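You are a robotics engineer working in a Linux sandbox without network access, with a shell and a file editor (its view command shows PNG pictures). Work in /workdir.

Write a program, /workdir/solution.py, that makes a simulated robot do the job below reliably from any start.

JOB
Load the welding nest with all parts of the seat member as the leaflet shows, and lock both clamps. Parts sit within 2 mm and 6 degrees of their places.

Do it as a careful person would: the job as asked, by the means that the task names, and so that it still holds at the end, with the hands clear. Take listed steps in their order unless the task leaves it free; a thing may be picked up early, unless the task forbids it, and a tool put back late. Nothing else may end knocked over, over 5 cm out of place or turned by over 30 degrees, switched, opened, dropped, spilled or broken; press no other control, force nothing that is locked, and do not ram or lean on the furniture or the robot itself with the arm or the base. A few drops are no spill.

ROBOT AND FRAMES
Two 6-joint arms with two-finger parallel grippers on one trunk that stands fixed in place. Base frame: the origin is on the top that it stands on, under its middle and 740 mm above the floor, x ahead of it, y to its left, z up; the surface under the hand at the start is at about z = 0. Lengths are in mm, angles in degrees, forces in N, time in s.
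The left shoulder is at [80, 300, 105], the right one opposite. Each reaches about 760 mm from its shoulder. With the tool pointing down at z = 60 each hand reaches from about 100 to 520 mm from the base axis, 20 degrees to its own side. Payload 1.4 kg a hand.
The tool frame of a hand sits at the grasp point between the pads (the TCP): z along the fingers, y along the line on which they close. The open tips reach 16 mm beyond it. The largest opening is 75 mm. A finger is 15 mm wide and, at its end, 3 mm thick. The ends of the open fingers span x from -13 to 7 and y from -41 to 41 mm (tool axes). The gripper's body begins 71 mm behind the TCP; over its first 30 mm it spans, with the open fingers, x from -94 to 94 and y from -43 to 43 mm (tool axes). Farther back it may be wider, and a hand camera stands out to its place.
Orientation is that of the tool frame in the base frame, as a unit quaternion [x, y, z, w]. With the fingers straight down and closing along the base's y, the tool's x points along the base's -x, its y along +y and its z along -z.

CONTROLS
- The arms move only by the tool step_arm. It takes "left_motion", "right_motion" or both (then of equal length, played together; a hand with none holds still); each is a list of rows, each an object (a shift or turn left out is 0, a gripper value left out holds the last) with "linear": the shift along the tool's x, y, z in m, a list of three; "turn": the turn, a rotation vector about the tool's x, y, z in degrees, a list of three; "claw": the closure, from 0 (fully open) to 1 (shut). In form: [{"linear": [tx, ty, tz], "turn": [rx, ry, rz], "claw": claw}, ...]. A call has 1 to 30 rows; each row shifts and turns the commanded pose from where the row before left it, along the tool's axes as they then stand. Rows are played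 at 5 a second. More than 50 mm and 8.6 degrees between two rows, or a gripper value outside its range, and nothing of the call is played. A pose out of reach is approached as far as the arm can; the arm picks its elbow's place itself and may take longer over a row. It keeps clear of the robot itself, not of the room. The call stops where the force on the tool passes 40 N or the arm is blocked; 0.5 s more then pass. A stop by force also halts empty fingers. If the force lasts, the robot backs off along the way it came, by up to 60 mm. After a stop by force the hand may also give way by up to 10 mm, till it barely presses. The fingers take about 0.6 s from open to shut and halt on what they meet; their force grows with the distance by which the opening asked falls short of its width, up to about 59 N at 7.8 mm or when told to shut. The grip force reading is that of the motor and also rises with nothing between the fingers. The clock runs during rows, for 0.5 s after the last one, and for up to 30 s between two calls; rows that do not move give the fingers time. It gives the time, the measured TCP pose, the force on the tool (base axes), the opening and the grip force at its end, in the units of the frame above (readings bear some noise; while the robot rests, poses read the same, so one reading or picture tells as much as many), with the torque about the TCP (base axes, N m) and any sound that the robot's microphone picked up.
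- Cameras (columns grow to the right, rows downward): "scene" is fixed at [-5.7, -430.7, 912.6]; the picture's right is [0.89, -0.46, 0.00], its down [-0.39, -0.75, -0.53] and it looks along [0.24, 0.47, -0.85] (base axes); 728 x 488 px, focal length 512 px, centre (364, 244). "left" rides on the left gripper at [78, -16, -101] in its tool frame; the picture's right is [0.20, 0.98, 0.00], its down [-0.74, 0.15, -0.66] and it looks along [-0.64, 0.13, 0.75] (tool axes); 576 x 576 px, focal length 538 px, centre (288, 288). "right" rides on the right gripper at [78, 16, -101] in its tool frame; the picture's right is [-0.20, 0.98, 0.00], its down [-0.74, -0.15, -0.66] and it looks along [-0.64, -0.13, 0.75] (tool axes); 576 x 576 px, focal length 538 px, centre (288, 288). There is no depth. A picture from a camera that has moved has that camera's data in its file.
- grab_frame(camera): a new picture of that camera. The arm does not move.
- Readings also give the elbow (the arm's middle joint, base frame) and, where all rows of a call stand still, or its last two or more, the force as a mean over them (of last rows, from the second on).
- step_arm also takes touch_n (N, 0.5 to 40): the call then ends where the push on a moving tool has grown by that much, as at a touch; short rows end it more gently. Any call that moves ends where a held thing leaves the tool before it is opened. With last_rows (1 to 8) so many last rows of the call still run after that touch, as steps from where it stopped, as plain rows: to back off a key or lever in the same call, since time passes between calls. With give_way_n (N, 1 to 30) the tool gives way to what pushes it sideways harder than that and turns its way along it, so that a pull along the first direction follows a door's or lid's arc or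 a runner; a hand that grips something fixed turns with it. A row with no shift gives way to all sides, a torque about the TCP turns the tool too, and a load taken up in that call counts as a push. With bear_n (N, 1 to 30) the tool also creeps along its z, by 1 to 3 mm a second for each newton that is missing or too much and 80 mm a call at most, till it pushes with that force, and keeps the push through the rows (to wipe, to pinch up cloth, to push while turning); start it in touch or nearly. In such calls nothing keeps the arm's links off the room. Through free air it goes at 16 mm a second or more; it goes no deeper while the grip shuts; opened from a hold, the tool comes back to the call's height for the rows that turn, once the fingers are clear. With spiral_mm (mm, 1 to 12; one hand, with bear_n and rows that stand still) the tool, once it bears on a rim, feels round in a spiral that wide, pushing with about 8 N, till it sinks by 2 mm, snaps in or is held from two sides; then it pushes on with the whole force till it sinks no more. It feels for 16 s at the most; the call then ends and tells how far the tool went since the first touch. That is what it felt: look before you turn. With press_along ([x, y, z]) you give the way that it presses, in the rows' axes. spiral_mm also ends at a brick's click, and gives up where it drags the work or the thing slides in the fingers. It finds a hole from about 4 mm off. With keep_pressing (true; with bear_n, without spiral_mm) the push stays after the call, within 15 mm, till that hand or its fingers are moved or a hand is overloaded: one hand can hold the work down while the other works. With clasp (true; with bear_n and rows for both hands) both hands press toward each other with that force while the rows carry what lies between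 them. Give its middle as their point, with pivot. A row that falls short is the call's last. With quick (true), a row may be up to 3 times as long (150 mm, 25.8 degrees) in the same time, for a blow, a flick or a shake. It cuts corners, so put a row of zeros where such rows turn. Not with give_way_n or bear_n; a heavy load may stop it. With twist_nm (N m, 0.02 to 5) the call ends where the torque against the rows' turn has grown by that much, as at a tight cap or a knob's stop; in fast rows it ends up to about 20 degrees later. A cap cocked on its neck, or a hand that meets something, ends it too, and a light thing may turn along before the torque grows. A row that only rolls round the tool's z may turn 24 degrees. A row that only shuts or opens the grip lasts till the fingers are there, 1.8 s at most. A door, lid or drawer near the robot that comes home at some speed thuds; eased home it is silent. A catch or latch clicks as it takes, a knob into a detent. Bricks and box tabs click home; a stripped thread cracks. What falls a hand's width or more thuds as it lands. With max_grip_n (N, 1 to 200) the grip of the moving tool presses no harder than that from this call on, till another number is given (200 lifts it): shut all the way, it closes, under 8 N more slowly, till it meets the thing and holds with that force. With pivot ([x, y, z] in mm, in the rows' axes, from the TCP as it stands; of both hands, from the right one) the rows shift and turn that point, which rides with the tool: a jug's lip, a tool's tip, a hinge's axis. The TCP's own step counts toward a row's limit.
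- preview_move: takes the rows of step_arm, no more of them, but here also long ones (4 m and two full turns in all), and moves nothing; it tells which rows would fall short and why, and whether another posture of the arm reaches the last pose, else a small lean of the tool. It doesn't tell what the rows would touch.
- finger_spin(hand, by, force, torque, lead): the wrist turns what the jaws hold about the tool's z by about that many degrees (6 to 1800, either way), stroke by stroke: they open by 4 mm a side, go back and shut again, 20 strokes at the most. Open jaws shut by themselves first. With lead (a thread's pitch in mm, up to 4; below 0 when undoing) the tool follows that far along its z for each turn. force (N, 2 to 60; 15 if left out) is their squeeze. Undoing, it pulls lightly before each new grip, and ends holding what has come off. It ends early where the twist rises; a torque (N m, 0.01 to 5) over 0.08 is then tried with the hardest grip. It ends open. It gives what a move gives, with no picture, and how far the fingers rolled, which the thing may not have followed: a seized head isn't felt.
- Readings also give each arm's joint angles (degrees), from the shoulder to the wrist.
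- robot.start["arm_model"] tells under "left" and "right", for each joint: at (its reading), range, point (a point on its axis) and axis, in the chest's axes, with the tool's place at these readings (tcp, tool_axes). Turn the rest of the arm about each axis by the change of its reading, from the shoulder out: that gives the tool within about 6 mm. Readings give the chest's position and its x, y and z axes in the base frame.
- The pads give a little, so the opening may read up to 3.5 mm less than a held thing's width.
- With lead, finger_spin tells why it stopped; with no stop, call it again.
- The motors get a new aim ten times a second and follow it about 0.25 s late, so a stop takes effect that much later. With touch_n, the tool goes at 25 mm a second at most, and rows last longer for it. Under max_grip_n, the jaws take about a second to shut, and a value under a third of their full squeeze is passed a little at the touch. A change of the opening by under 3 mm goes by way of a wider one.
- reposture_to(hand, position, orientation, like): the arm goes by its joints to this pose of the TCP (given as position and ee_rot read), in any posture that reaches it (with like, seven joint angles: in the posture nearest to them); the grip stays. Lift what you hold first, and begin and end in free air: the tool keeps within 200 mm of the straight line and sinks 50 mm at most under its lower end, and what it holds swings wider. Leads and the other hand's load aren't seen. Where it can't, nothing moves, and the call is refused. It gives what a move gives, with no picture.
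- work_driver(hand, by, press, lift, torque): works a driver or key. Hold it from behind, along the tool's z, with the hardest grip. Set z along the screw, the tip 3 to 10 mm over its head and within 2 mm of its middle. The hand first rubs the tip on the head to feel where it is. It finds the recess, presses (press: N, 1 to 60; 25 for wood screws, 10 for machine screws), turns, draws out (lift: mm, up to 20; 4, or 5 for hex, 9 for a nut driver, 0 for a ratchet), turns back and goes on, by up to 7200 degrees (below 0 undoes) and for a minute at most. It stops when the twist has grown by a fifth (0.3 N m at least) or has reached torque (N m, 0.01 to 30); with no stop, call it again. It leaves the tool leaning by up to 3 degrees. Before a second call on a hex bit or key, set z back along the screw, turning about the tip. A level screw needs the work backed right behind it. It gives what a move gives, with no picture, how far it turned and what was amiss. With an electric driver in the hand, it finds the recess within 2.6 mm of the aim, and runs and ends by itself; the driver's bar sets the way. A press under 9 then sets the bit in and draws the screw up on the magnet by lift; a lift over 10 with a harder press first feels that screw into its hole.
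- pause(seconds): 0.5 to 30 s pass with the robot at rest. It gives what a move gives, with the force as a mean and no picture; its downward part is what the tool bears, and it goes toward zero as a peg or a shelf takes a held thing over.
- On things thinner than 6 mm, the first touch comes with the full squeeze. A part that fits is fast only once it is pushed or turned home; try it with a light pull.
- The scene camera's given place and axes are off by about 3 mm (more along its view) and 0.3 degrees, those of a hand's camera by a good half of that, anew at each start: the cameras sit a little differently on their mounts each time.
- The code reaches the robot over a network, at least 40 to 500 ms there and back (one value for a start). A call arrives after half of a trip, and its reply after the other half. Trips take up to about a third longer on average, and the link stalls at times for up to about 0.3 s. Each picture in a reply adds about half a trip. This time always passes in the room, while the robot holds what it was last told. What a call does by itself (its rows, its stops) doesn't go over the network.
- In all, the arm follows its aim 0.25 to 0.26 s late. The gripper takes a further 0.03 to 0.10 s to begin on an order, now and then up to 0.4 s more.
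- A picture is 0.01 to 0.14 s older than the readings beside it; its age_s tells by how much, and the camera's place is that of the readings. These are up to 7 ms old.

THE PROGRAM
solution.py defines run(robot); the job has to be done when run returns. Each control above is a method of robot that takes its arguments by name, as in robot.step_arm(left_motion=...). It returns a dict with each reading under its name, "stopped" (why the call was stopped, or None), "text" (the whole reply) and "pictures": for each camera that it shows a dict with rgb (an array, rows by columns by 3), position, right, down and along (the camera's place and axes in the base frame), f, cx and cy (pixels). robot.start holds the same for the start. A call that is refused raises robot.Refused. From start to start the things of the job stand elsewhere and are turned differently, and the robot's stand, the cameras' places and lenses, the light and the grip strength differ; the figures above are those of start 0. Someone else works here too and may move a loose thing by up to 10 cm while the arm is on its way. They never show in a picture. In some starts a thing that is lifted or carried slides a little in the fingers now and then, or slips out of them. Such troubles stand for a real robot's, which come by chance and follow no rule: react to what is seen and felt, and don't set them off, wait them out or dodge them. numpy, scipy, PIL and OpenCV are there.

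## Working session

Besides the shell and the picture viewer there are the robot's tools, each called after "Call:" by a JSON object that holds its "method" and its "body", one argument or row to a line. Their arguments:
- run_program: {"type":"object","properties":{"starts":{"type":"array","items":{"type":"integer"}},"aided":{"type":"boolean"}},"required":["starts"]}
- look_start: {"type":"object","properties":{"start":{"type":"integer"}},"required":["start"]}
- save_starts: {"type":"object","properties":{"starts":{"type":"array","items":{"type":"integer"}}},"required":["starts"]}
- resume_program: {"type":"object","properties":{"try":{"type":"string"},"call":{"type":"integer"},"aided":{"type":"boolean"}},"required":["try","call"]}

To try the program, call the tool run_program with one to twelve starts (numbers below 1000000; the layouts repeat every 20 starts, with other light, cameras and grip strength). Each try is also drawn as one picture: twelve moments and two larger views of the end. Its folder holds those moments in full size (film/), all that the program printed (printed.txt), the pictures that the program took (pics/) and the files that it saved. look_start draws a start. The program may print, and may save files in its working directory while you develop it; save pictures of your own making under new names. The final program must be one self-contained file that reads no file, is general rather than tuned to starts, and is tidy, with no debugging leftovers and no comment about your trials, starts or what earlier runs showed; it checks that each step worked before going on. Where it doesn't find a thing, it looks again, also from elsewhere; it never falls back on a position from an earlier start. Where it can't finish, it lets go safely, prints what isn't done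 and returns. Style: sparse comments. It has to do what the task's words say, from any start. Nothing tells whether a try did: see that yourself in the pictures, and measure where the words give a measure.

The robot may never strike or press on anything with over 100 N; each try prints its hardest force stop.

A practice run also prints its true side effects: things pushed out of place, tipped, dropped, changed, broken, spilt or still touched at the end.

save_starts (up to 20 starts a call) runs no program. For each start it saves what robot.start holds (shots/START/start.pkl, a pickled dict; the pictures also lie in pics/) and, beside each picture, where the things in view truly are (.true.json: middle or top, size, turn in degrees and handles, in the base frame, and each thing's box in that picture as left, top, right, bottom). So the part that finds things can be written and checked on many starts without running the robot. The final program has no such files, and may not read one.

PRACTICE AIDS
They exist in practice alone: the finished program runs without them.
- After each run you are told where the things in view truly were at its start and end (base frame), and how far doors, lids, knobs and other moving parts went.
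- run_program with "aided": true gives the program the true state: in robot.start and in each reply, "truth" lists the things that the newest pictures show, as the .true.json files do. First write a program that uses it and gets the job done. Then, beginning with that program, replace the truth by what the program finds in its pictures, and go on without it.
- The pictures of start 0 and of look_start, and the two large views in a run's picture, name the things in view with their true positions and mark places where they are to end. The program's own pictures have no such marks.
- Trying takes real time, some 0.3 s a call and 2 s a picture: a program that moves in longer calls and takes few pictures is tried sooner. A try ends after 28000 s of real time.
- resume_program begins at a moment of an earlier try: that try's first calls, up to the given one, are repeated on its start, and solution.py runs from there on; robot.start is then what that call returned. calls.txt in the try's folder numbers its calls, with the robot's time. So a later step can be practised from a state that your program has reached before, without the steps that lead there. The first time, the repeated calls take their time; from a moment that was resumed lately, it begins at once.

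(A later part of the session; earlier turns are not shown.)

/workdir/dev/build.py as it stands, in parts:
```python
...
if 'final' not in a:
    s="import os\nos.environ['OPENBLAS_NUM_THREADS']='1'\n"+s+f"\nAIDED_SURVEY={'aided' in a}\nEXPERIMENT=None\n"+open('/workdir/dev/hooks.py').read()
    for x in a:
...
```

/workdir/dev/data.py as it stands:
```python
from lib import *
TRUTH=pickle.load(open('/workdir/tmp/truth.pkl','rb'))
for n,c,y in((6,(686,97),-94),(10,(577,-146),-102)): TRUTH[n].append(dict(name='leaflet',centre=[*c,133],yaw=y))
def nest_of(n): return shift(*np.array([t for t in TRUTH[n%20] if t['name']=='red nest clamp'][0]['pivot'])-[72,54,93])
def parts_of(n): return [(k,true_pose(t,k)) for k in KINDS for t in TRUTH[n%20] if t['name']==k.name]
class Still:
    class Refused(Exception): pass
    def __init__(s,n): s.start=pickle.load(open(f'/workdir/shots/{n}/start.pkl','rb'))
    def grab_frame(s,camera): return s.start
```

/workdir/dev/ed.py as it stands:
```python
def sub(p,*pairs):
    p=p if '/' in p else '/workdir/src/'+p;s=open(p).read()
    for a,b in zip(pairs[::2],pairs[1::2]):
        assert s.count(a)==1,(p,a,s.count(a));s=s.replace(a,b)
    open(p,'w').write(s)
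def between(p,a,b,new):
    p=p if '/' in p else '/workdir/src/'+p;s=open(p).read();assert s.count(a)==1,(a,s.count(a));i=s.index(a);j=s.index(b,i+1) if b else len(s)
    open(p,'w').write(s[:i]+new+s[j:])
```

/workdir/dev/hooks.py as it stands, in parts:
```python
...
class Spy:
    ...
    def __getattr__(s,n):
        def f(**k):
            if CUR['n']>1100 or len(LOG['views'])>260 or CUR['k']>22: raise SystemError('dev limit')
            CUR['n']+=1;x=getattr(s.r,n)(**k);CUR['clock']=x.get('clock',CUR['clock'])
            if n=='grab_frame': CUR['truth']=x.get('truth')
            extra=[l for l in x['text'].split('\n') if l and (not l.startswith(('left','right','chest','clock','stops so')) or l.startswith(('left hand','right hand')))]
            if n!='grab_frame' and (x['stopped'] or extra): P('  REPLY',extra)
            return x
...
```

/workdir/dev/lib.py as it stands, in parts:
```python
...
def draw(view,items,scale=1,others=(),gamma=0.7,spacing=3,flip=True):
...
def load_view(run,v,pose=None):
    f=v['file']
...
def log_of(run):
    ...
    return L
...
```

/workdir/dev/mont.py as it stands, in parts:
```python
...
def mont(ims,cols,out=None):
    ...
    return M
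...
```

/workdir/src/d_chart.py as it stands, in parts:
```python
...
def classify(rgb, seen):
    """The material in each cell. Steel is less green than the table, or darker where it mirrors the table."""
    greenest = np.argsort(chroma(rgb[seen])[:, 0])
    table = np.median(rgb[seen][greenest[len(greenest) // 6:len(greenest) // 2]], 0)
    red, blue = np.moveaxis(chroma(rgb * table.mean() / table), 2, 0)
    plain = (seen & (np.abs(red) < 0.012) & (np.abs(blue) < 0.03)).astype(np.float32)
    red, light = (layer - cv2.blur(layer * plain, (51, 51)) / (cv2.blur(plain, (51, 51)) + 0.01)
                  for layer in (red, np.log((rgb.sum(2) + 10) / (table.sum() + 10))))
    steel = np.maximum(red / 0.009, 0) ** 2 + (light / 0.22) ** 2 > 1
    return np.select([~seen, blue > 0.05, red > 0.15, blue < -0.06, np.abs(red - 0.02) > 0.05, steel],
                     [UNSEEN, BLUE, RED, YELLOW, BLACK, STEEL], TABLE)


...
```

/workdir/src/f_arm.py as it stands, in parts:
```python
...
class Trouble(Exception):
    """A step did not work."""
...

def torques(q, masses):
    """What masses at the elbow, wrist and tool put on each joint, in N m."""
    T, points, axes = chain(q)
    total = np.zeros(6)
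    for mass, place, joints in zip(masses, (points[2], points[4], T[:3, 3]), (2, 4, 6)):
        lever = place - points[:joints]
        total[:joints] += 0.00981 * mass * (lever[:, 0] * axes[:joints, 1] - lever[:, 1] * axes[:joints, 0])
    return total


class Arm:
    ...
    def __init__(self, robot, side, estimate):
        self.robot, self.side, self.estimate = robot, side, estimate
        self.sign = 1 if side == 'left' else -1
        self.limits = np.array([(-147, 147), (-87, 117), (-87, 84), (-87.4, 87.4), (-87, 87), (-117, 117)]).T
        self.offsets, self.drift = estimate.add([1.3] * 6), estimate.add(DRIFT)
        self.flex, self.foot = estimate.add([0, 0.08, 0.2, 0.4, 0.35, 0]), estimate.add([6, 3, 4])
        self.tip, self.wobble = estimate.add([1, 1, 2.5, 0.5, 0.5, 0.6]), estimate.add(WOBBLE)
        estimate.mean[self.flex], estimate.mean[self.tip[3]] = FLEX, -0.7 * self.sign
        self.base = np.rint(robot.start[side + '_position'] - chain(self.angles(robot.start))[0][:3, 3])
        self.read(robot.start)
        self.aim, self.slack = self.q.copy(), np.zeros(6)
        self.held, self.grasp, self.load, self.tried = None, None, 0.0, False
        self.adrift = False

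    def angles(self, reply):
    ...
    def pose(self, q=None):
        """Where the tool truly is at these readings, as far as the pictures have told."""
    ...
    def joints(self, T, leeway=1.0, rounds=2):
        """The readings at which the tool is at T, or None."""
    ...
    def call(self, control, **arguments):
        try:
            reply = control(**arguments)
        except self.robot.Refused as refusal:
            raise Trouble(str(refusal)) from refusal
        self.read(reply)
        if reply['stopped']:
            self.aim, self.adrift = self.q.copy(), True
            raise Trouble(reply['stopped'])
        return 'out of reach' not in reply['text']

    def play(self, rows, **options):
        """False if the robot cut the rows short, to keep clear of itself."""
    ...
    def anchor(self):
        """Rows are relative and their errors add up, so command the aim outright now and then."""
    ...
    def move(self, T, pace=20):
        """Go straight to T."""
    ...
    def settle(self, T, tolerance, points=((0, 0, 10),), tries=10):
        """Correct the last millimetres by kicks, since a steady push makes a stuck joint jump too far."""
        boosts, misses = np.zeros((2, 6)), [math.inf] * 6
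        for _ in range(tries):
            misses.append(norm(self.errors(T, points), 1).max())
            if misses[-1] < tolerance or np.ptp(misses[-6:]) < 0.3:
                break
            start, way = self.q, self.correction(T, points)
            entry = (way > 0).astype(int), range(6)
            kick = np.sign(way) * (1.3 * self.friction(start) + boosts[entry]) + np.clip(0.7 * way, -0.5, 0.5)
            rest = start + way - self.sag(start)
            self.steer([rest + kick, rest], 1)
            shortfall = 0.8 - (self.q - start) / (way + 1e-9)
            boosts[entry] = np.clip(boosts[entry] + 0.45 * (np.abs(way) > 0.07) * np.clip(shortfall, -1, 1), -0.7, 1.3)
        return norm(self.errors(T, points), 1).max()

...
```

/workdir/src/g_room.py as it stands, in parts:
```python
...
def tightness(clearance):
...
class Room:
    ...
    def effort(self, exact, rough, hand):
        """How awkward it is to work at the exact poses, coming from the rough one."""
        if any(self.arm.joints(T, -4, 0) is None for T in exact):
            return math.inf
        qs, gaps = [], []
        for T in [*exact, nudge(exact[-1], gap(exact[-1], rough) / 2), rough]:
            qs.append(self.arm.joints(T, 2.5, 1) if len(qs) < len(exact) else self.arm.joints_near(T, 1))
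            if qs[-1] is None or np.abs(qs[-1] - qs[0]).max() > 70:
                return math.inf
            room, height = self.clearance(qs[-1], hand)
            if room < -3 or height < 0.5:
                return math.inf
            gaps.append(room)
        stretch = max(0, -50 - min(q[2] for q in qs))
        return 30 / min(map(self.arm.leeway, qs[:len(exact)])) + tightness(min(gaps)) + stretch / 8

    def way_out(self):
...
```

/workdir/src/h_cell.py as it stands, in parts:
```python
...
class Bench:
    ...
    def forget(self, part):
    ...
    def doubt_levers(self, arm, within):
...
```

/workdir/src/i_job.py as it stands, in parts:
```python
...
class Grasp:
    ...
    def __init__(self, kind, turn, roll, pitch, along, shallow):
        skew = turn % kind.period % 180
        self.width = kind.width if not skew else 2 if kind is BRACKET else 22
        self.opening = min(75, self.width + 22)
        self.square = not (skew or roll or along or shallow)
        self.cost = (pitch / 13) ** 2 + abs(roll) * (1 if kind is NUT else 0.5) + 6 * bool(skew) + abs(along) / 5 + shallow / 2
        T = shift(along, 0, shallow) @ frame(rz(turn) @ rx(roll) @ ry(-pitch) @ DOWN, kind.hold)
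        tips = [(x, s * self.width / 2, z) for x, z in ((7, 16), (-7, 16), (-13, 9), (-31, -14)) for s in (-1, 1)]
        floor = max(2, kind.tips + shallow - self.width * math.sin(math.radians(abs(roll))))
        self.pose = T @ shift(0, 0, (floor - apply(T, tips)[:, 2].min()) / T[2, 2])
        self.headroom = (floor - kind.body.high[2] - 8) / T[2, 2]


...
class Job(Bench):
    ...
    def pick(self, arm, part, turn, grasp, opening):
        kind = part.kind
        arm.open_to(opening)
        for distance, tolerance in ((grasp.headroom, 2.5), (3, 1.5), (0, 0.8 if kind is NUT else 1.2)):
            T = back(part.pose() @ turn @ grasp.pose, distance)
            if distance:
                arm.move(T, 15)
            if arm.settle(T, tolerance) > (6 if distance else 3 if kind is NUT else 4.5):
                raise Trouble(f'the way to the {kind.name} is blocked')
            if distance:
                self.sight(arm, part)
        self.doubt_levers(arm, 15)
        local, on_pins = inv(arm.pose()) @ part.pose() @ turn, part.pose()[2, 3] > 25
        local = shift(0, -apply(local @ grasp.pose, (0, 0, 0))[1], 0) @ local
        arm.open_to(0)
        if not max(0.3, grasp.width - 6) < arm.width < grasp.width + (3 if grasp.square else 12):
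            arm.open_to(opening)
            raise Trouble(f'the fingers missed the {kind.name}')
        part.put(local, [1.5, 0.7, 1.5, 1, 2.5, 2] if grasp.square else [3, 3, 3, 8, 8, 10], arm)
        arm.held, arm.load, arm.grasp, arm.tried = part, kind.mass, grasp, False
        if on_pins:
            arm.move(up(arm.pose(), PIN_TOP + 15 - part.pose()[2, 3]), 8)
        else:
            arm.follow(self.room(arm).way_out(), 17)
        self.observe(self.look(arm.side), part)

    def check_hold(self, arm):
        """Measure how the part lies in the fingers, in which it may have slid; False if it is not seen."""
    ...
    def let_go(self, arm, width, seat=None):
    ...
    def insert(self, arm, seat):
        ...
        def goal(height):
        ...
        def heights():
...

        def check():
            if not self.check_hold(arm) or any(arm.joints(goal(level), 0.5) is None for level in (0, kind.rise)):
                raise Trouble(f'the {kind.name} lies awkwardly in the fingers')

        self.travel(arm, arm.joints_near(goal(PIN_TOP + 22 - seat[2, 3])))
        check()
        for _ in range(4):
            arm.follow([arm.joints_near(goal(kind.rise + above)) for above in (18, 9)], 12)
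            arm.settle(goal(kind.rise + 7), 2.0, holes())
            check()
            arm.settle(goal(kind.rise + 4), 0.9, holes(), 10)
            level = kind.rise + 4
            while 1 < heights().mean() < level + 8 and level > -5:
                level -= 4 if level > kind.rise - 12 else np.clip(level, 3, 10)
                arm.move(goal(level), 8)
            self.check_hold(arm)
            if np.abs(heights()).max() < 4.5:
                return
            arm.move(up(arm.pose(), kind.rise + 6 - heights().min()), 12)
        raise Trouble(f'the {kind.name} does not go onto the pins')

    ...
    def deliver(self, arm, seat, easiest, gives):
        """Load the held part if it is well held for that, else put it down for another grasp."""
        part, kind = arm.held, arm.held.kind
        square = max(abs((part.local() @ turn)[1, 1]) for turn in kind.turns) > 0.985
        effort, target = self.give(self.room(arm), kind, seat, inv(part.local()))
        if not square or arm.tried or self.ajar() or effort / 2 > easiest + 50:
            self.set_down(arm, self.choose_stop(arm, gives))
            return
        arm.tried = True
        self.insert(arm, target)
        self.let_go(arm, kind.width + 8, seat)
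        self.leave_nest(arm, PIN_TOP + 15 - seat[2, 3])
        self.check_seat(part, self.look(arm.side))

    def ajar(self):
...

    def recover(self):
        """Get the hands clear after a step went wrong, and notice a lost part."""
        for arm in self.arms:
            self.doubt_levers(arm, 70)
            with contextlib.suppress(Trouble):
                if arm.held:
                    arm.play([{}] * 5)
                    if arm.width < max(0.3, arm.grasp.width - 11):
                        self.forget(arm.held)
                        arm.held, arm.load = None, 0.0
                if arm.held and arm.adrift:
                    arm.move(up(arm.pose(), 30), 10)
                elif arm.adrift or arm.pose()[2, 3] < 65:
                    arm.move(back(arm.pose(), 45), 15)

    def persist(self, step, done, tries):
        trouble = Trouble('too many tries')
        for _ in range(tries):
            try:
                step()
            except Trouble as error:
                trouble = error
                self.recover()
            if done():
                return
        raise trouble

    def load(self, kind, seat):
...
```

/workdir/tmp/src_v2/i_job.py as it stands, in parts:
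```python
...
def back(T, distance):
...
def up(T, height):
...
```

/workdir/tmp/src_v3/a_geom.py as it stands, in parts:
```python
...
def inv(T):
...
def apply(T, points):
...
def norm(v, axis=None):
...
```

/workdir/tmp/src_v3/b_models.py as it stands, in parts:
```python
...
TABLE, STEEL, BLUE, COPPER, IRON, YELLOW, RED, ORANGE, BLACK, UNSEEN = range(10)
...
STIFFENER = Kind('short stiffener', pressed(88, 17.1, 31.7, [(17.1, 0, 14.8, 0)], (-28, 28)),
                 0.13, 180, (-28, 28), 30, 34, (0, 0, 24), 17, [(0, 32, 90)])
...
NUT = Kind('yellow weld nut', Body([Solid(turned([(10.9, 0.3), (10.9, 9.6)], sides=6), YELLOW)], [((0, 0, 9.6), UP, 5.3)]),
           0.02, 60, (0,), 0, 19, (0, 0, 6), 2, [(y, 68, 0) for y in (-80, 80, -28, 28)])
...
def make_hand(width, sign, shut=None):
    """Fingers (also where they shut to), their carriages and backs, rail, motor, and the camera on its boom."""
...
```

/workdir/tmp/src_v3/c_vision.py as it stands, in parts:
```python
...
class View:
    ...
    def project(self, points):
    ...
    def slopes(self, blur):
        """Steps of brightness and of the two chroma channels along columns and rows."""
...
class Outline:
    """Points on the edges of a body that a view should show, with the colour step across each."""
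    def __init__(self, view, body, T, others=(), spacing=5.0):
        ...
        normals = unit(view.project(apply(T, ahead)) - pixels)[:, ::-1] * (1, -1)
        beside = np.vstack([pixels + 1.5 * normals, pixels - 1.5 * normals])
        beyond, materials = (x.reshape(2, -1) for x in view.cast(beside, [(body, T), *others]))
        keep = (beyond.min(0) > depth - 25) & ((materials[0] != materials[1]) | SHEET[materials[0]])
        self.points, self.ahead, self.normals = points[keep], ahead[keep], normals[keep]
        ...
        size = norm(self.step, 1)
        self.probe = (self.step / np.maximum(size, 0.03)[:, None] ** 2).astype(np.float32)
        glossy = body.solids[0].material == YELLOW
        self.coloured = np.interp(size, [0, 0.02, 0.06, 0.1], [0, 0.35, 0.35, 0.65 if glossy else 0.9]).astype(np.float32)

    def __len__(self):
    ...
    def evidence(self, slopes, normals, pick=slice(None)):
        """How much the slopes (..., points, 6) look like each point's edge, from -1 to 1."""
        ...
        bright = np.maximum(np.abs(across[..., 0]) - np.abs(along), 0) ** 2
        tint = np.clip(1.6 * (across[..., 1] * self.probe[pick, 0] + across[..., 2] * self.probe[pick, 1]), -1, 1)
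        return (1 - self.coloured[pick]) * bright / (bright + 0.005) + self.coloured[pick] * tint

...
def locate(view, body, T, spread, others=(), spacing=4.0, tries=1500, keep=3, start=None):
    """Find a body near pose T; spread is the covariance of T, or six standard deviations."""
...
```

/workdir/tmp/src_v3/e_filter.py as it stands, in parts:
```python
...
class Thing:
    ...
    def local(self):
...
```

View /workdir/tmp/m.png

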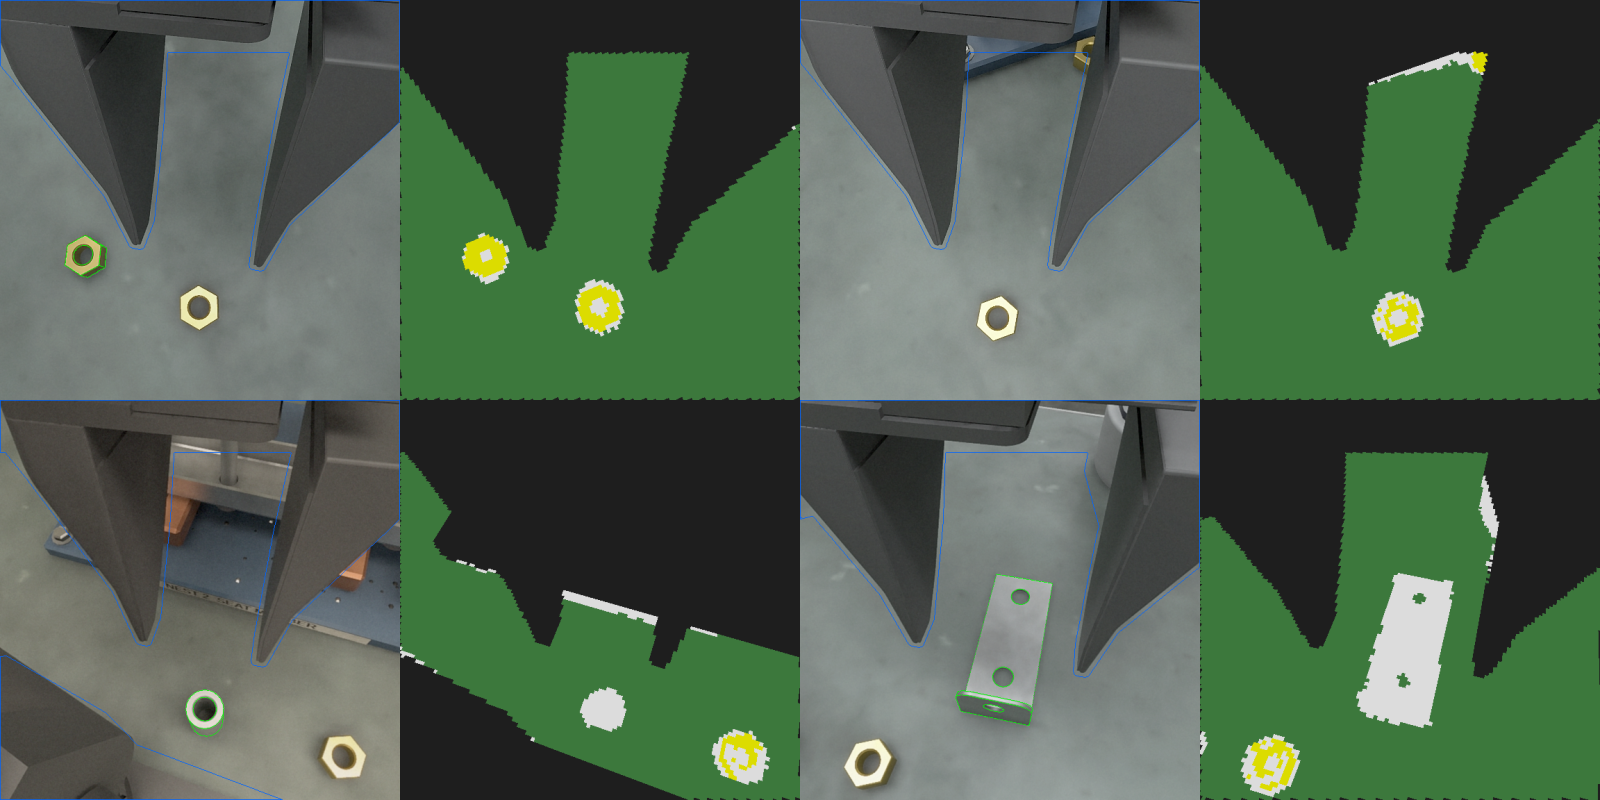

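```bash
cd /workdir; python3 - <<'E'
import sys;sys.path.insert(0,'/workdir/dev')
from ed import *
sub('d_chart.py','''    return np.select([~seen, blue > 0.05, red > 0.15, blue < -0.06, np.abs''','''    yellow = cv2.morphologyEx((blue < -0.06).view(np.uint8), cv2.MORPH_CLOSE, np.ones((7, 7))) > 0
    return np.select([~seen, blue > 0.05, red > 0.15, yellow, np.abs''')
sub('f_arm.py','''        if reply['stopped']:
            self.aim, self.adrift = self.q.copy(), True
            raise Trouble(reply['stopped'])
        return 'out of reach' not in reply['text']
''','''        if reply['stopped'] or self.lost():
            self.aim, self.adrift = self.q.copy(), True
            raise Trouble(reply['stopped'] or 'a part slipped out')
        return 'out of reach' not in reply['text']

    def lost(self):
        return self.held and self.width < self.grasp.least
''','''        self.held, self.grasp, self.load, self.tried = None, None, 0.0, False
        self.adrift = False
''','''        self.held, self.grasp, self.load, self.tried = None, None, 0.0, None
        self.adrift = False
''','''        boosts, misses = np.zeros((2, 6)), [math.inf] * 6
''','''        boosts, misses = np.zeros((2, 6)), [math.inf] * 6
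        tolerance += stretch(self.q) / 5
''','''            shortfall = 0.8''','''            if stretch(self.q):
                self.anchor()
            shortfall = 0.8''','''def torques(q, masses):''','''def stretch(q):
    """By how much the elbow is too straight for fine moves."""
    return max(0, -44 - q[2])


def torques(q, masses):''')
sub('g_room.py','''        stretch = max(0, -50 - min(q[2] for q in qs))
        return 30 / min(map(self.arm.leeway, qs[:len(exact)])) + tightness(min(gaps)) + stretch / 8
''','''        return 30 / min(map(self.arm.leeway, qs[:len(exact)])) + tightness(min(gaps)) + max(map(stretch, qs)) ** 2 / 20
''')
sub('i_job.py','''        self.opening = min(75, self.width + 22)
''','''        self.opening, self.least = min(75, self.width + 22), max(0.3, min(self.width, kind.width) * 0.7)
''','''            if arm.settle(T, tolerance) > (6 if distance else 3 if kind is NUT else 4.5):''','''            if arm.settle(T, tolerance) > (6 if distance else 3 if kind is NUT else 4.5) + stretch(arm.q) / 6:''',
'''part, kind.mass, grasp, False''','''part, kind.mass, grasp, None''',
'''        def check():
            if not self.check_hold(arm) or any(arm.joints(goal(level), 0.5) is None for level in (0, kind.rise)):
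''','''        def bottom():
            """The stiffener is let go before the fingers can wedge between the channel's walls."""
            tips = apply(inv(part.local()), make_hand(kind.width, arm.sign).points)[:, 2].min()
            return max(0, 20 - tips) if kind is STIFFENER else 0

        def check():
            seen = self.check_hold(arm)
            if not seen or bottom() > 12 or any(arm.joints(goal(level), 0.5) is None for level in (0, kind.rise)):
''','''            while 1 < heights().mean() < level + 8 and level > -5:
                level -= 4 if level > kind.rise - 12 else np.clip(level, 3, 10)
                arm.move(goal(level), 8)
            self.check_hold(arm)
            if np.abs(heights()).max() < 4.5:
''','''            while bottom() + 1 < heights().mean() < level + 8 and level > bottom() - 5:
                level -= 4 if level > kind.rise - 12 else np.clip(level - bottom(), 3, 10)
                arm.move(goal(level), 8)
            self.check_hold(arm)
            if np.abs(heights()).max() < bottom() + 4.5:
''','''        if not square or arm.tried or self.ajar()''','''        if not square or arm.tried is seat or self.ajar()''','''        arm.tried = True
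''','''        arm.tried = seat
''')
between('i_job.py','    def recover(self):','    def persist(','''    def recover(self):
        """Get the hands clear after a step went wrong. A part lost over its place may have fallen into it."""
        for arm in self.arms:
            self.doubt_levers(arm, 70)
            with contextlib.suppress(Trouble):
                if arm.held:
                    arm.play([{}] * 5)
            with contextlib.suppress(Trouble):
                if arm.lost():
                    part = arm.held
                    self.let_go(arm, arm.width + 14, arm.tried)
                    if arm.tried is None:
                        self.forget(part)
                if arm.adrift and (arm.held or arm.tried is not None):
                    arm.move(up(arm.pose(), 30), 10)
                elif arm.adrift or arm.pose()[2, 3] < 65:
                    arm.move(back(arm.pose(), 45), 15)

''')
sub('/workdir/dev/hooks.py',"CUR['k']>22","CUR['k']>45")
E
python3 dev/det3.py 019 020 021 | grep -v "channel 0\|bracket 0"
```

```text
scene 0.71s [('channel', 14, 0, 1), ('tube', 52, 2, 4), ('stiffener', 37, 1, 1), ('pressing', 40, 0, 0), ('bracket', 69, 1, 7), ('nut', 186, 16, 0)]
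hand 0.39s [('channel', 16, 11, 2), ('tube', 54, 1, 0), ('stiffener', 31, 1, 1), ('pressing', 28, 1, 0), ('bracket', 72, 0, 5), ('nut', 142, 2, 0)]
MISS hand short stiffener 019_start6 151 [541.0, 410.0] [0.91, 0.44]
MISS hand flanged pressing 019_start6 253 [397.0, 524.0] [0.67, 0.89]
MISS hand yellow weld nut 019_start8 407 [325.0, 71.0] [1.0, 0.77]
MISS hand yellow weld nut 019_start8 436 [222.0, 19.0] [1.0, 0.79]
MISS hand crush tube 020_start18 107 [453.0, -150.0] [0.8, 0.57]
FALSE hand short stiffener 021_start10 52 [114.0, 44.0] 0.61
```

```bash
cd /workdir; grep "see nut" runs/019_start8/log.txt | awk -F'[][ ]' '$2>=405 && $2<=445' | cut -c1-120; cat runs/0{19,20,21}*/log.txt | grep "see nut" | awk '{print int($6*20)/20}' | sort -n | uniq -c | tr '\n' ';'
```

```text
[407 t666 c102]     see nut 0.54 n76 d [-0.9  1.7 -1.4 -1.1  0.2 12.1] vs truth [-2.5 -1.   0. ] tilt 0
[407 t666 c102]     see nut 0.82 n87 d [-0.8  0.  -5.1  1.3  0.8  1.8] vs truth [-1.2 -1.6  0.1] tilt 0
[409 t670 c102]     see nut 0.48 n120 d [ 0.5  0.4 -3.5  0.5 -1.2  1.4] vs truth [-1.1 -1.9  0.1] tilt 0
[414 t675 c103]     see nut 0.54 n129 d [-0.4 -0.3 -4.2  1.3 -0.9  1.1] vs truth [-1.1 -1.9  0. ] tilt 0
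[424 t687 c103]     see nut 0.68 n76 d [ 0.   0.6 -0.2  0.4  2.5  0.4] vs truth [-0.5 -0.8  0. ] tilt 0
[427 t696 c103]     see nut 0.68 n86 d [-0.3 -1.1  5.9 -1.9 -2.6 -0.1] vs truth [-0.8 -0.5  3.6] tilt 5
[436 t716 c112]     see nut 0.54 n77 d [-0.4 -0.7  2.   2.  -0.1 -0.4] vs truth [-0.3 -2.3  0.1] tilt 0
[440 t722 c112]     see nut 0.65 n121 d [ 0.1  0.6 -1.  -0.6  3.3  0.4] vs truth [-0.3 -1.6  0.1] tilt 0
[445 t727 c113]     see nut 0.62 n132 d [ 1.3  0.3 -0.5 -1.4  1.7  0.1] vs truth [-0.2 -0.7  0.1] tilt 0
     17 0;      2 0.25;      1 0.3;      1 0.4;      5 0.45;      5 0.5;      4 0.55;      8 0.6;     17 0.65;     58 0.7;    125 0.75;    140 0.8;     52 0.85;      4 0.9;
```

```bash
cd /workdir; python3 - <<'E'
import sys;sys.path.insert(0,'/workdir/dev')
from ed import *
sub('c_vision.py','''        self.probe = (self.step / np.maximum(size, 0.03)[:, None] ** 2).astype(np.float32)
        glossy = body.solids[0].material == YELLOW
''','''        glossy = body.solids[0].material == YELLOW
        self.probe = ((1 + glossy) * self.step / np.maximum(size, 0.03)[:, None] ** 2).astype(np.float32)
''')
E
python3 dev/det3.py 019 020 021 | grep -v "channel 0\|bracket 0"; python3 -c "
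import pickle,numpy as np
R=pickle.load(open('tmp/det.pkl','rb'))
for c in('hand','scene'): print(np.percentile([r[3] for r in R if r[:3]==('hit',c,'yellow weld nut')],(0,2,5,10,50)).round(2))"; python3 dev/build.py
```

```text
scene 0.75s [('channel', 14, 0, 1), ('tube', 52, 2, 4), ('stiffener', 37, 1, 1), ('pressing', 40, 0, 0), ('bracket', 69, 1, 7), ('nut', 201, 2, 0)]
hand 0.42s [('channel', 16, 11, 2), ('tube', 54, 1, 0), ('stiffener', 31, 1, 1), ('pressing', 28, 1, 0), ('bracket', 72, 0, 5), ('nut', 143, 2, 0)]
MISS hand short stiffener 019_start6 151 [541.0, 410.0] [0.91, 0.44]
MISS hand flanged pressing 019_start6 253 [397.0, 524.0] [0.67, 0.89]
MISS hand yellow weld nut 019_start8 407 [325.0, 71.0] [1.0, 0.77]
MISS hand yellow weld nut 019_start8 436 [222.0, 19.0] [1.0, 0.79]
MISS hand crush tube 020_start18 107 [453.0, -150.0] [0.8, 0.57]
FALSE hand short stiffener 021_start10 52 [114.0, 44.0] 0.61
[0.68 0.72 0.77 0.81 0.86]
[0.61 0.63 0.66 0.67 0.83]
2004 lines
```

```bash
cd /workdir; cat > dev/t3.py <<'E'
from plan2 import *
L=log_of('019_start8');ims=[]
for v in L['views']:
    if v['n'] in(407,409,414,436):
        o=[o for o in v['obs'] if o['name']=='nut'][0];w=load_view('',v,o['cam']);f=locate(w,NUT.body,o['fit'],[2,2,2,1,1,20])
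        ol=Outline(w,NUT.body,f.pose);px=w.project(apply(f.pose,ol.points));u,vv=np.rint(px).astype(int).T
        ev=ol.evidence(w.slopes(1.0)[vv,u],ol.normals);r=norm(ol.points[:,:2],1)
        print(v['n'],round(f.score,2),'outer',ev[r>8].mean(),(r>8).sum(),'hole',ev[r<8].mean(),(r<8).sum())
        c=px.mean(0).astype(int);im=draw(w,[(NUT.body,f.pose)],4,flip=False,gamma=1);ims.append(im[4*c[1]-200:4*c[1]+200,4*c[0]-200:4*c[0]+200])
mont(ims,4,'tmp/m.png')
E
python3 dev/t3.py
```

```text
407 0.54 outer 0.7021038271297358 42 hole 0.9639456694922549 19
409 0.51 outer 0.5499043567097992 73 hole 0.8294213814589296 23
414 0.54 outer 0.5431965043053076 78 hole 0.7801185877269127 25
436 0.52 outer 0.578547172678665 37 hole 0.9810211877168322 18
```

View /workdir/tmp/m.png

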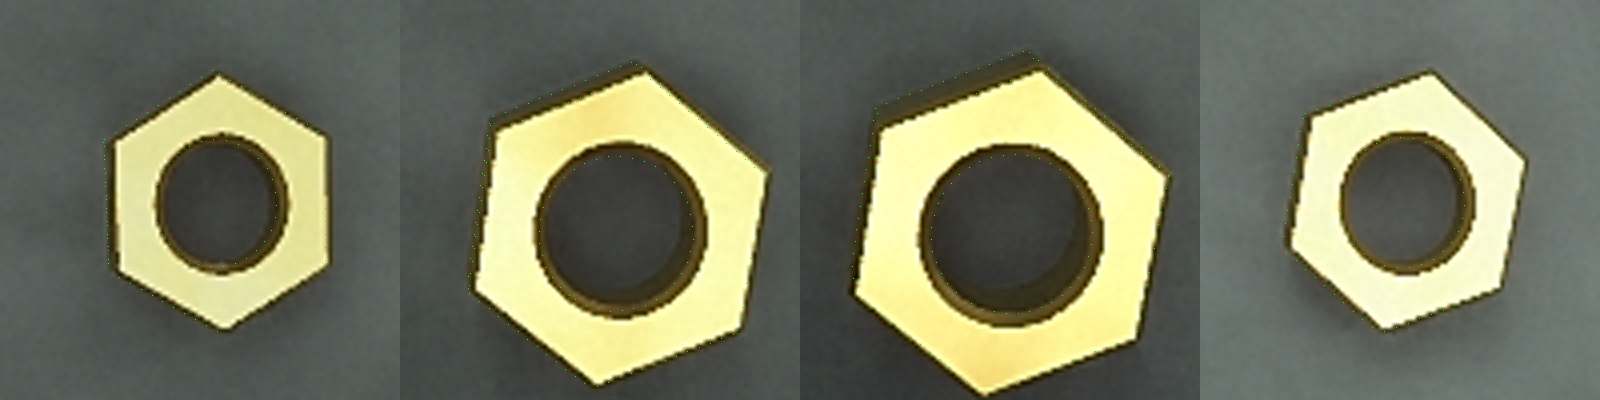

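```bash
cd /workdir; python3 - <<'E'
import sys;sys.path.insert(0,'/workdir/dev')
from ed import *
sub('c_vision.py','''        self.coloured = np.interp''','''        self.glare = np.float32(glossy) * (self.materials[0] == YELLOW) - (self.materials[1] == YELLOW) * np.float32(glossy)
        self.coloured = np.interp''','''        tint = np.clip(1.6 * (across[..., 1] * self.probe[pick, 0] + across[..., 2] * self.probe[pick, 1]), -1, 1)
''','''        tint = 1.6 * (across[..., 1] * self.probe[pick, 0] + across[..., 2] * self.probe[pick, 1])
        tint = np.clip(np.maximum(tint, 3 * across[..., 0] * self.glare[pick] - 1), -1, 1)
''')
sub('c_vision.py',"np.float32(glossy) * (self.materials[0] == YELLOW) - (self.materials[1] == YELLOW) * np.float32(glossy)","np.float32([glossy, -glossy]) @ (self.materials == YELLOW)")
E
python3 dev/t3.py; python3 dev/det3.py 019 020 021 | grep -v "channel 0\|bracket 0"; python3 dev/build.py
```

```text
407 0.83 outer 0.9980350877129187 41 hole 0.9579111253256981 18
409 0.87 outer 0.9961644463838704 62 hole 0.8066860189399291 23
414 0.86 outer 0.9693081443810503 77 hole 0.795296097467305 25
436 0.88 outer 0.9982550597906402 41 hole 0.889925468109822 18
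scene 0.66s [('channel', 14, 0, 1), ('tube', 52, 2, 4), ('stiffener', 37, 1, 1), ('pressing', 40, 0, 0), ('bracket', 69, 1, 7), ('nut', 199, 2, 0)]
hand 0.36s [('channel', 16, 11, 2), ('tube', 54, 1, 0), ('stiffener', 31, 1, 1), ('pressing', 28, 1, 0), ('bracket', 72, 0, 5), ('nut', 145, 0, 0)]
MISS hand short stiffener 019_start6 151 [541.0, 410.0] [0.91, 0.44]
MISS hand flanged pressing 019_start6 253 [397.0, 524.0] [0.67, 0.89]
MISS hand crush tube 020_start18 107 [453.0, -150.0] [0.8, 0.57]
FALSE hand short stiffener 021_start10 52 [114.0, 44.0] 0.61
2006 lines
```

Call:
{"method": "run_program", "body": {
  "starts": [5,9,11,12,13,14,15,16,19],
  "aided": true
}}

```text
start 5: the program ran to its end; ended at 1477 s after 662 calls; force stops 0; side effects: none; picture: runs/025_start5/film.png
truly, at the start (base frame, mm): narrow channel middle [66.0, 594.0, 9.0], turned 103.0 degrees; short stiffener middle [173.0, 544.0, 16.0], turned -59.0 degrees; flanged pressing middle [445.0, 565.0, 18.0], turned -105.0 degrees; crush tube middle [539.0, 293.0, 16.0], turned -169.0 degrees; seat bracket middle [174.0, 175.0, 15.0], turned -166.0 degrees; crush tube middle [437.0, 140.0, 16.0], turned 129.0 degrees; seat bracket middle [274.0, -78.0, 15.0], turned -43.0 degrees; yellow weld nut middle [382.0, 104.0, 5.0], turned -167.0 degrees; yellow weld nut middle [389.0, -3.0, 5.0], turned 125.0 degrees; yellow weld nut middle [499.0, 350.0, 5.0], turned 36.0 degrees; orange nest clamp middle [417.0, 246.0, 106.0], turned to 98.0 degrees (shut -3.0, open 98.0); red nest clamp middle [417.0, 354.0, 106.0], turned to 98.0 degrees (shut -3.0, open 98.0); leaflet middle [708.0, 313.0, 133.0], turned -85.0 degrees
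truly, at the end (base frame, mm): narrow channel middle [315.0, 300.0, 39.0], turned -90.0 degrees; flanged pressing middle [315.0, 300.0, 48.0], turned -90.0 degrees; seat bracket middle [315.0, 358.0, 82.0], turned 90.0 degrees; seat bracket middle [315.0, 242.0, 82.0], turned -90.0 degrees; yellow weld nut middle [315.0, 272.0, 74.0], turned 180.0 degrees; yellow weld nut middle [315.0, 220.0, 74.0], turned 121.0 degrees; yellow weld nut middle [315.0, 380.0, 74.0], turned -120.0 degrees; yellow weld nut middle [315.0, 328.0, 74.0], turned 120.0 degrees; red nest clamp middle [369.0, 354.0, 121.0], turned to -0.2 degrees (shut -3.0, open 98.0)
truly, parts that move: orange nest clamp turns from -3 (shut) to 98 (open) degrees: 98 at the start, -0.2 to 98 on the way, -0.2 at the end; red nest clamp turns from -3 (shut) to 98 (open) degrees: 98 at the start, -0.2 to 98 on the way, -0.2 at the end
All parts are loaded and both clamps are locked.

start 9: the program ran to its end; ended at 957 s after 548 calls; force stops 0; side effects: none; picture: runs/025_start9/film.png
truly, at the start (base frame, mm): narrow channel middle [183.0, 473.0, 9.0], turned -79.0 degrees; short stiffener middle [652.0, 426.0, 16.0], turned 156.0 degrees; flanged pressing middle [364.0, 489.0, 18.0], turned -93.0 degrees; crush tube middle [525.0, 95.0, 16.0], turned -152.0 degrees; seat bracket middle [155.0, 105.0, 15.0], turned -77.0 degrees; crush tube middle [301.0, -16.0, 16.0], turned -66.0 degrees; seat bracket middle [469.0, -127.0, 15.0], turned -67.0 degrees; yellow weld nut middle [381.0, -113.0, 5.0], turned -150.0 degrees; yellow weld nut middle [396.0, -12.0, 5.0], turned 109.0 degrees; yellow weld nut middle [95.0, -6.0, 5.0], turned 9.0 degrees; red nest clamp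 middle [417.0, 254.0, 106.0], turned to 98.0 degrees (shut -3.0, open 98.0); orange nest clamp middle [417.0, 146.0, 106.0], turned to 98.0 degrees (shut -3.0, open 98.0)
truly, at the end (base frame, mm): narrow channel middle [315.0, 200.0, 39.0], turned 90.0 degrees; flanged pressing middle [315.0, 200.0, 48.0], turned -90.0 degrees; seat bracket middle [315.0, 142.0, 82.0], turned -90.0 degrees; seat bracket middle [315.0, 258.0, 82.0], turned 90.0 degrees; yellow weld nut middle [315.0, 120.0, 74.0], turned 180.0 degrees; yellow weld nut middle [315.0, 228.0, 74.0], turned 63.0 degrees; yellow weld nut middle [315.0, 172.0, 74.0], turned -180.0 degrees; yellow weld nut middle [315.0, 280.0, 74.0], turned -121.0 degrees
truly, parts that move: red nest clamp turns from -3 (shut) to 98 (open) degrees: 98 at the start, -0.2 to 98 on the way, -0.2 at the end; orange nest clamp turns from -3 (shut) to 98 (open) degrees: 98 at the start, -0.2 to 98 on the way, -0.2 at the end
All parts are loaded and both clamps are locked.

start 11: the program ran to its end; ended at 853 s after 336 calls; force stops 0; side effects: none; picture: runs/025_start11/film.png
truly, at the start (base frame, mm): narrow channel middle [44.0, 149.0, 9.0], turned 10.0 degrees; short stiffener middle [342.0, 160.0, 16.0], turned 143.0 degrees; flanged pressing middle [246.0, 337.0, 18.0], turned -24.0 degrees; crush tube middle [439.0, -106.0, 16.0], turned -146.0 degrees; seat bracket middle [123.0, -132.0, 15.0], turned 88.0 degrees; crush tube middle [493.0, -100.0, 16.0], turned -47.0 degrees; seat bracket middle [341.0, -316.0, 15.0], turned 89.0 degrees; yellow weld nut middle [469.0, -374.0, 5.0], turned 41.0 degrees; yellow weld nut middle [443.0, 37.0, 5.0], turned -74.0 degrees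; yellow weld nut middle [132.0, -218.0, 5.0], turned 74.0 degrees; orange nest clamp middle [367.0, -104.0, 106.0], turned to 98.0 degrees (shut -3.0, open 98.0); red nest clamp middle [367.0, 4.0, 106.0], turned to 98.0 degrees (shut -3.0, open 98.0); notebook middle [680.0, 500.0, 7.0], turned -98.0 degrees; leaflet middle [665.0, -8.0, 133.0], turned -82.0 degrees
truly, at the end (base frame, mm): narrow channel middle [265.0, -50.0, 39.0], turned -90.0 degrees; flanged pressing middle [246.0, 337.0, 18.0], turned -24.0 degrees; crush tube middle [584.0, -162.0, 18.0], turned -146.0 degrees; seat bracket middle [123.0, -132.0, 15.0], turned 88.0 degrees; yellow weld nut middle [469.0, -374.0, 5.0], turned 41.0 degrees; yellow weld nut middle [443.0, 37.0, 5.0], turned -74.0 degrees; orange nest clamp middle [367.0, -104.0, 106.0], turned to 98.0 degrees (shut -3.0, open 98.0); red nest clamp middle [367.0, 4.0, 106.0], turned to 98.0 degrees (shut -3.0, open 98.0)
truly, parts that move: orange nest clamp turns from -3 (shut) to 98 (open) degrees: 98 at the start, 98 to 98 on the way, 98 at the end; red nest clamp turns from -3 (shut) to 98 (open) degrees: 98 at the start, 98 to 98 on the way, 98 at the end
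EXC 336 SystemError('dev limit')

start 12: the program ran to its end; ended at 828 s after 498 calls; force stops 0; side effects: none; picture: runs/025_start12/film.png
truly, at the start (base frame, mm): narrow channel middle [101.0, 480.0, 9.0], turned -103.0 degrees; short stiffener middle [466.0, 516.0, 16.0], turned -96.0 degrees; flanged pressing middle [366.0, 693.0, 18.0], turned -24.0 degrees; crush tube middle [468.0, 219.0, 16.0], turned 156.0 degrees; seat bracket middle [95.0, 119.0, 15.0], turned -92.0 degrees; crush tube middle [334.0, 109.0, 16.0], turned -33.0 degrees; seat bracket middle [301.0, -177.0, 15.0], turned 109.0 degrees; yellow weld nut middle [484.0, -79.0, 5.0], turned 160.0 degrees; yellow weld nut middle [284.0, 98.0, 5.0], turned -64.0 degrees; yellow weld nut middle [315.0, 41.0, 5.0], turned -4.0 degrees; yellow weld nut middle [192.0, 57.0, 5.0], turned 8.0 degrees; orange nest clamp middle [417.0, 246.0, 106.0], turned to 98.0 degrees (shut -3.0, open 98.0); red nest clamp middle [417.0, 354.0, 106.0], turned to 98.0 degrees (shut -3.0, open 98.0); leaflet middle [713.0, 192.0, 133.0], turned -90.0 degrees
truly, at the end (base frame, mm): narrow channel middle [315.0, 300.0, 39.0], turned 90.0 degrees; flanged pressing middle [315.0, 300.0, 48.0], turned -90.0 degrees; seat bracket middle [315.0, 358.0, 82.0], turned 90.0 degrees; seat bracket middle [315.0, 242.0, 82.0], turned -90.0 degrees; yellow weld nut middle [315.0, 220.0, 74.0], turned 120.0 degrees; yellow weld nut middle [315.0, 328.0, 74.0], turned -180.0 degrees; yellow weld nut middle [315.0, 272.0, 74.0], turned 120.0 degrees; yellow weld nut middle [315.0, 380.0, 74.0], turned -180.0 degrees; red nest clamp middle [369.0, 354.0, 121.0], turned to -0.2 degrees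 (shut -3.0, open 98.0); long copper arm middle [185.0, -878.0, 20.0], turned -90.0 degrees
truly, parts that move: orange nest clamp turns from -3 (shut) to 98 (open) degrees: 98 at the start, -0.2 to 98 on the way, -0.2 at the end; red nest clamp turns from -3 (shut) to 98 (open) degrees: 98 at the start, -0.2 to 98 on the way, -0.2 at the end
All parts are loaded and both clamps are locked.

start 13: the program ran to its end; ended at 942 s after 536 calls; force stops 0; side effects: none; picture: runs/025_start13/film.png
truly, at the start (base frame, mm): narrow channel middle [202.0, 361.0, 9.0], turned 87.0 degrees; short stiffener middle [531.0, 297.0, 16.0], turned -96.0 degrees; flanged pressing middle [291.0, 594.0, 18.0], turned -138.0 degrees; crush tube middle [543.0, 136.0, 16.0], turned 147.0 degrees; seat bracket middle [474.0, -108.0, 15.0], turned 27.0 degrees; crush tube middle [298.0, -107.0, 16.0], turned 160.0 degrees; seat bracket middle [183.0, -96.0, 15.0], turned -4.0 degrees; yellow weld nut middle [418.0, -9.0, 5.0], turned 11.0 degrees; yellow weld nut middle [123.0, 9.0, 5.0], turned 10.0 degrees; yellow weld nut middle [319.0, -61.0, 5.0], turned 86.0 degrees; yellow weld nut middle [203.0, 191.0, 5.0], turned 13.0 degrees; red nest clamp middle [417.0, 254.0, 106.0], turned to 98.0 degrees (shut -3.0, open 98.0); orange nest clamp middle [417.0, 146.0, 106.0], turned to 98.0 degrees (shut -3.0, open 98.0); leaflet middle [708.0, 150.0, 133.0], turned -98.0 degrees
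truly, at the end (base frame, mm): narrow channel middle [315.0, 200.0, 39.0], turned -90.0 degrees; flanged pressing middle [315.0, 200.0, 48.0], turned -90.0 degrees; seat bracket middle [315.0, 258.0, 82.0], turned 90.0 degrees; seat bracket middle [315.0, 142.0, 82.0], turned -90.0 degrees; yellow weld nut middle [315.0, 172.0, 74.0], turned 60.0 degrees; yellow weld nut middle [315.0, 280.0, 74.0], turned -122.0 degrees; yellow weld nut middle [315.0, 120.0, 74.0], turned 60.0 degrees; yellow weld nut middle [315.0, 228.0, 74.0], turned -60.0 degrees
truly, parts that move: red nest clamp turns from -3 (shut) to 98 (open) degrees: 98 at the start, -0.2 to 98 on the way, -0.2 at the end; orange nest clamp turns from -3 (shut) to 98 (open) degrees: 98 at the start, -0.2 to 98 on the way, -0.2 at the end
All parts are loaded and both clamps are locked.

start 14: the program ran to its end; ended at 1218 s after 619 calls; force stops 0; side effects: none; picture: runs/025_start14/film.png
truly, at the start (base frame, mm): narrow channel middle [164.0, 528.0, 9.0], turned -150.0 degrees; short stiffener middle [519.0, 329.0, 16.0], turned 30.0 degrees; flanged pressing middle [388.0, 517.0, 18.0], turned -83.0 degrees; crush tube middle [476.0, 186.0, 16.0], turned -168.0 degrees; seat bracket middle [199.0, 64.0, 15.0], turned -89.0 degrees; seat bracket middle [155.0, -73.0, 15.0], turned 91.0 degrees; yellow weld nut middle [317.0, -37.0, 5.0], turned -35.0 degrees; yellow weld nut middle [190.0, 148.0, 5.0], turned -66.0 degrees; yellow weld nut middle [472.0, 14.0, 5.0], turned 53.0 degrees; yellow weld nut middle [481.0, 68.0, 5.0], turned 17.0 degrees; red nest clamp middle [417.0, 254.0, 106.0], turned to 98.0 degrees (shut -3.0, open 98.0); orange nest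 clamp middle [417.0, 146.0, 106.0], turned to 98.0 degrees (shut -3.0, open 98.0); leaflet middle [717.0, 146.0, 133.0], turned -89.0 degrees
truly, at the end (base frame, mm): narrow channel middle [315.0, 200.0, 39.0], turned 90.0 degrees; flanged pressing middle [315.0, 200.0, 48.0], turned 90.0 degrees; seat bracket middle [315.0, 142.0, 82.0], turned -90.0 degrees; seat bracket middle [315.0, 258.0, 82.0], turned 90.0 degrees; yellow weld nut middle [315.0, 120.0, 74.0], turned -60.0 degrees; yellow weld nut middle [315.0, 172.0, 74.0], turned 60.0 degrees; yellow weld nut middle [315.0, 228.0, 74.0], turned 0.0 degrees
truly, parts that move: red nest clamp turns from -3 (shut) to 98 (open) degrees: 98 at the start, -0.2 to 98 on the way, -0.2 at the end; orange nest clamp turns from -3 (shut) to 98 (open) degrees: 98 at the start, -0.2 to 98 on the way, -0.2 at the end
All parts are loaded and both clamps are locked.

start 15: the program ran to its end; ended at 1282 s after 671 calls; force stops 0; side effects: none; picture: runs/025_start15/film.png
truly, at the start (base frame, mm): narrow channel middle [139.0, -55.0, 9.0], turned -109.0 degrees; short stiffener middle [571.0, 149.0, 16.0], turned 88.0 degrees; flanged pressing middle [289.0, 190.0, 18.0], turned -104.0 degrees; crush tube middle [193.0, -287.0, 16.0], turned -26.0 degrees; seat bracket middle [426.0, -434.0, 15.0], turned -173.0 degrees; seat bracket middle [310.0, -378.0, 15.0], turned -75.0 degrees; yellow weld nut middle [150.0, -475.0, 5.0], turned 152.0 degrees; yellow weld nut middle [389.0, 98.0, 5.0], turned 110.0 degrees; yellow weld nut middle [324.0, -297.0, 5.0], turned 172.0 degrees; orange nest clamp middle [417.0, -154.0, 106.0], turned to 98.0 degrees (shut -3.0, open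 98.0); red nest clamp middle [417.0, -46.0, 106.0], turned to 98.0 degrees (shut -3.0, open 98.0); leaflet middle [661.0, -173.0, 133.0], turned -77.0 degrees; notebook middle [730.0, 450.0, 7.0], turned -98.0 degrees
truly, at the end (base frame, mm): narrow channel middle [315.0, -100.0, 39.0], turned -90.0 degrees; flanged pressing middle [315.0, -100.0, 48.0], turned -90.0 degrees; seat bracket middle [315.0, -42.0, 82.0], turned 90.0 degrees; seat bracket middle [315.0, -158.0, 82.0], turned -90.0 degrees; yellow weld nut middle [315.0, -180.0, 74.0], turned -60.0 degrees; yellow weld nut middle [315.0, -128.0, 74.0], turned 60.0 degrees; yellow weld nut middle [315.0, -20.0, 74.0], turned -180.0 degrees; red nest clamp middle [417.0, -46.0, 106.0], turned to 98.0 degrees (shut -3.0, open 98.0); orange nest clamp middle [417.0, -154.0, 106.0], turned to 98.0 degrees (shut -3.0, open 98.0); leaflet middle [661.0, -173.0, 133.0], turned -77.0 degrees; notebook middle [730.0, 450.0, 7.0], turned -98.0 degrees
truly, parts that move: orange nest clamp turns from -3 (shut) to 98 (open) degrees: 98 at the start, 98 to 98 on the way, 98 at the end; red nest clamp turns from -3 (shut) to 98 (open) degrees: 98 at the start, 98 to 98 on the way, 98 at the end
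EXC 671 SystemError('dev limit')

start 16: the program ran to its end; ended at 1568 s after 740 calls; force stops 0; side effects: none; picture: runs/025_start16/film.png
truly, at the start (base frame, mm): narrow channel middle [118.0, 64.0, 9.0], turned -93.0 degrees; short stiffener middle [538.0, 386.0, 16.0], turned 131.0 degrees; flanged pressing middle [363.0, 368.0, 18.0], turned -90.0 degrees; crush tube middle [212.0, 56.0, 16.0], turned 35.0 degrees; seat bracket middle [255.0, -105.0, 15.0], turned -9.0 degrees; crush tube middle [545.0, -249.0, 16.0], turned 40.0 degrees; seat bracket middle [177.0, -199.0, 15.0], turned -128.0 degrees; yellow weld nut middle [174.0, -41.0, 5.0], turned 110.0 degrees; yellow weld nut middle [376.0, -304.0, 5.0], turned -30.0 degrees; red nest clamp middle [417.0, 154.0, 106.0], turned to 98.0 degrees (shut -3.0, open 98.0); orange nest clamp middle [417.0, 46.0, 106.0], turned to 98.0 degrees (shut -3.0, open 98.0); leaflet middle [717.0, 37.0, 133.0], turned -100.0 degrees
truly, at the end (base frame, mm): flanged pressing middle [315.0, 100.0, 48.0], turned -90.0 degrees; seat bracket middle [315.0, 42.0, 82.0], turned -90.0 degrees; seat bracket middle [315.0, 158.0, 82.0], turned 90.0 degrees; yellow weld nut middle [315.0, 72.0, 74.0], turned 0.0 degrees; yellow weld nut middle [315.0, 20.0, 74.0], turned 120.0 degrees; yellow weld nut middle [315.0, 128.0, 74.0], turned 60.0 degrees; yellow weld nut middle [315.0, 180.0, 74.0], turned 59.0 degrees
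truly, parts that move: red nest clamp turns from -3 (shut) to 98 (open) degrees: 98 at the start, -0.2 to 98 on the way, -0.2 at the end; orange nest clamp turns from -3 (shut) to 98 (open) degrees: 98 at the start, -0.2 to 98 on the way, -0.2 at the end
All parts are loaded and both clamps are locked.

start 19: the program ran to its end; ended at 769 s after 352 calls; force stops 0; side effects: none; picture: runs/025_start19/film.png
truly, at the start (base frame, mm): narrow channel middle [218.0, 13.0, 9.0], turned -163.0 degrees; short stiffener middle [535.0, 129.0, 16.0], turned 61.0 degrees; flanged pressing middle [407.0, 118.0, 18.0], turned 91.0 degrees; crush tube middle [189.0, -401.0, 16.0], turned -70.0 degrees; seat bracket middle [143.0, -166.0, 15.0], turned -23.0 degrees; crush tube middle [354.0, -368.0, 16.0], turned 146.0 degrees; seat bracket middle [131.0, -635.0, 15.0], turned 45.0 degrees; yellow weld nut middle [316.0, -460.0, 5.0], turned 124.0 degrees; yellow weld nut middle [500.0, -414.0, 5.0], turned 154.0 degrees; yellow weld nut middle [270.0, -450.0, 5.0], turned -84.0 degrees; yellow weld nut middle [227.0, -681.0, 5.0], turned -97.0 degrees; orange nest clamp middle [417.0, -254.0, 106.0], turned to 98.0 degrees (shut -3.0, open 98.0); red nest clamp middle [417.0, -146.0, 106.0], turned to 98.0 degrees (shut -3.0, open 98.0); notebook middle [730.0, 350.0, 7.0], turned -98.0 degrees; leaflet middle [721.0, -168.0, 133.0], turned -77.0 degrees
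truly, at the end (base frame, mm): narrow channel middle [315.0, -200.0, 39.0], turned -90.0 degrees; short stiffener middle [155.0, -88.0, 16.0], turned 61.0 degrees; flanged pressing middle [407.0, 118.0, 18.0], turned 91.0 degrees; crush tube middle [315.0, -280.0, 48.0], turned -11.0 degrees; seat bracket middle [143.0, -166.0, 15.0], turned -23.0 degrees; crush tube middle [315.0, -120.0, 48.0], turned -116.0 degrees; seat bracket middle [131.0, -635.0, 15.0], turned 45.0 degrees; yellow weld nut middle [316.0, -460.0, 5.0], turned 124.0 degrees; yellow weld nut middle [500.0, -414.0, 5.0], turned 154.0 degrees; yellow weld nut middle [270.0, -450.0, 5.0], turned -84.0 degrees; yellow weld nut middle [227.0, -681.0, 5.0], turned -97.0 degrees; red nest clamp middle [417.0, -146.0, 106.0], turned to 98.0 degrees (shut -3.0, open 98.0); orange nest clamp middle [417.0, -254.0, 106.0], turned to 98.0 degrees (shut -3.0, open 98.0)
truly, parts that move: orange nest clamp turns from -3 (shut) to 98 (open) degrees: 98 at the start, 98 to 98 on the way, 98 at the end; red nest clamp turns from -3 (shut) to 98 (open) degrees: 98 at the start, 98 to 98 on the way, 98 at the end
EXC 352 SystemError('dev limit')
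```

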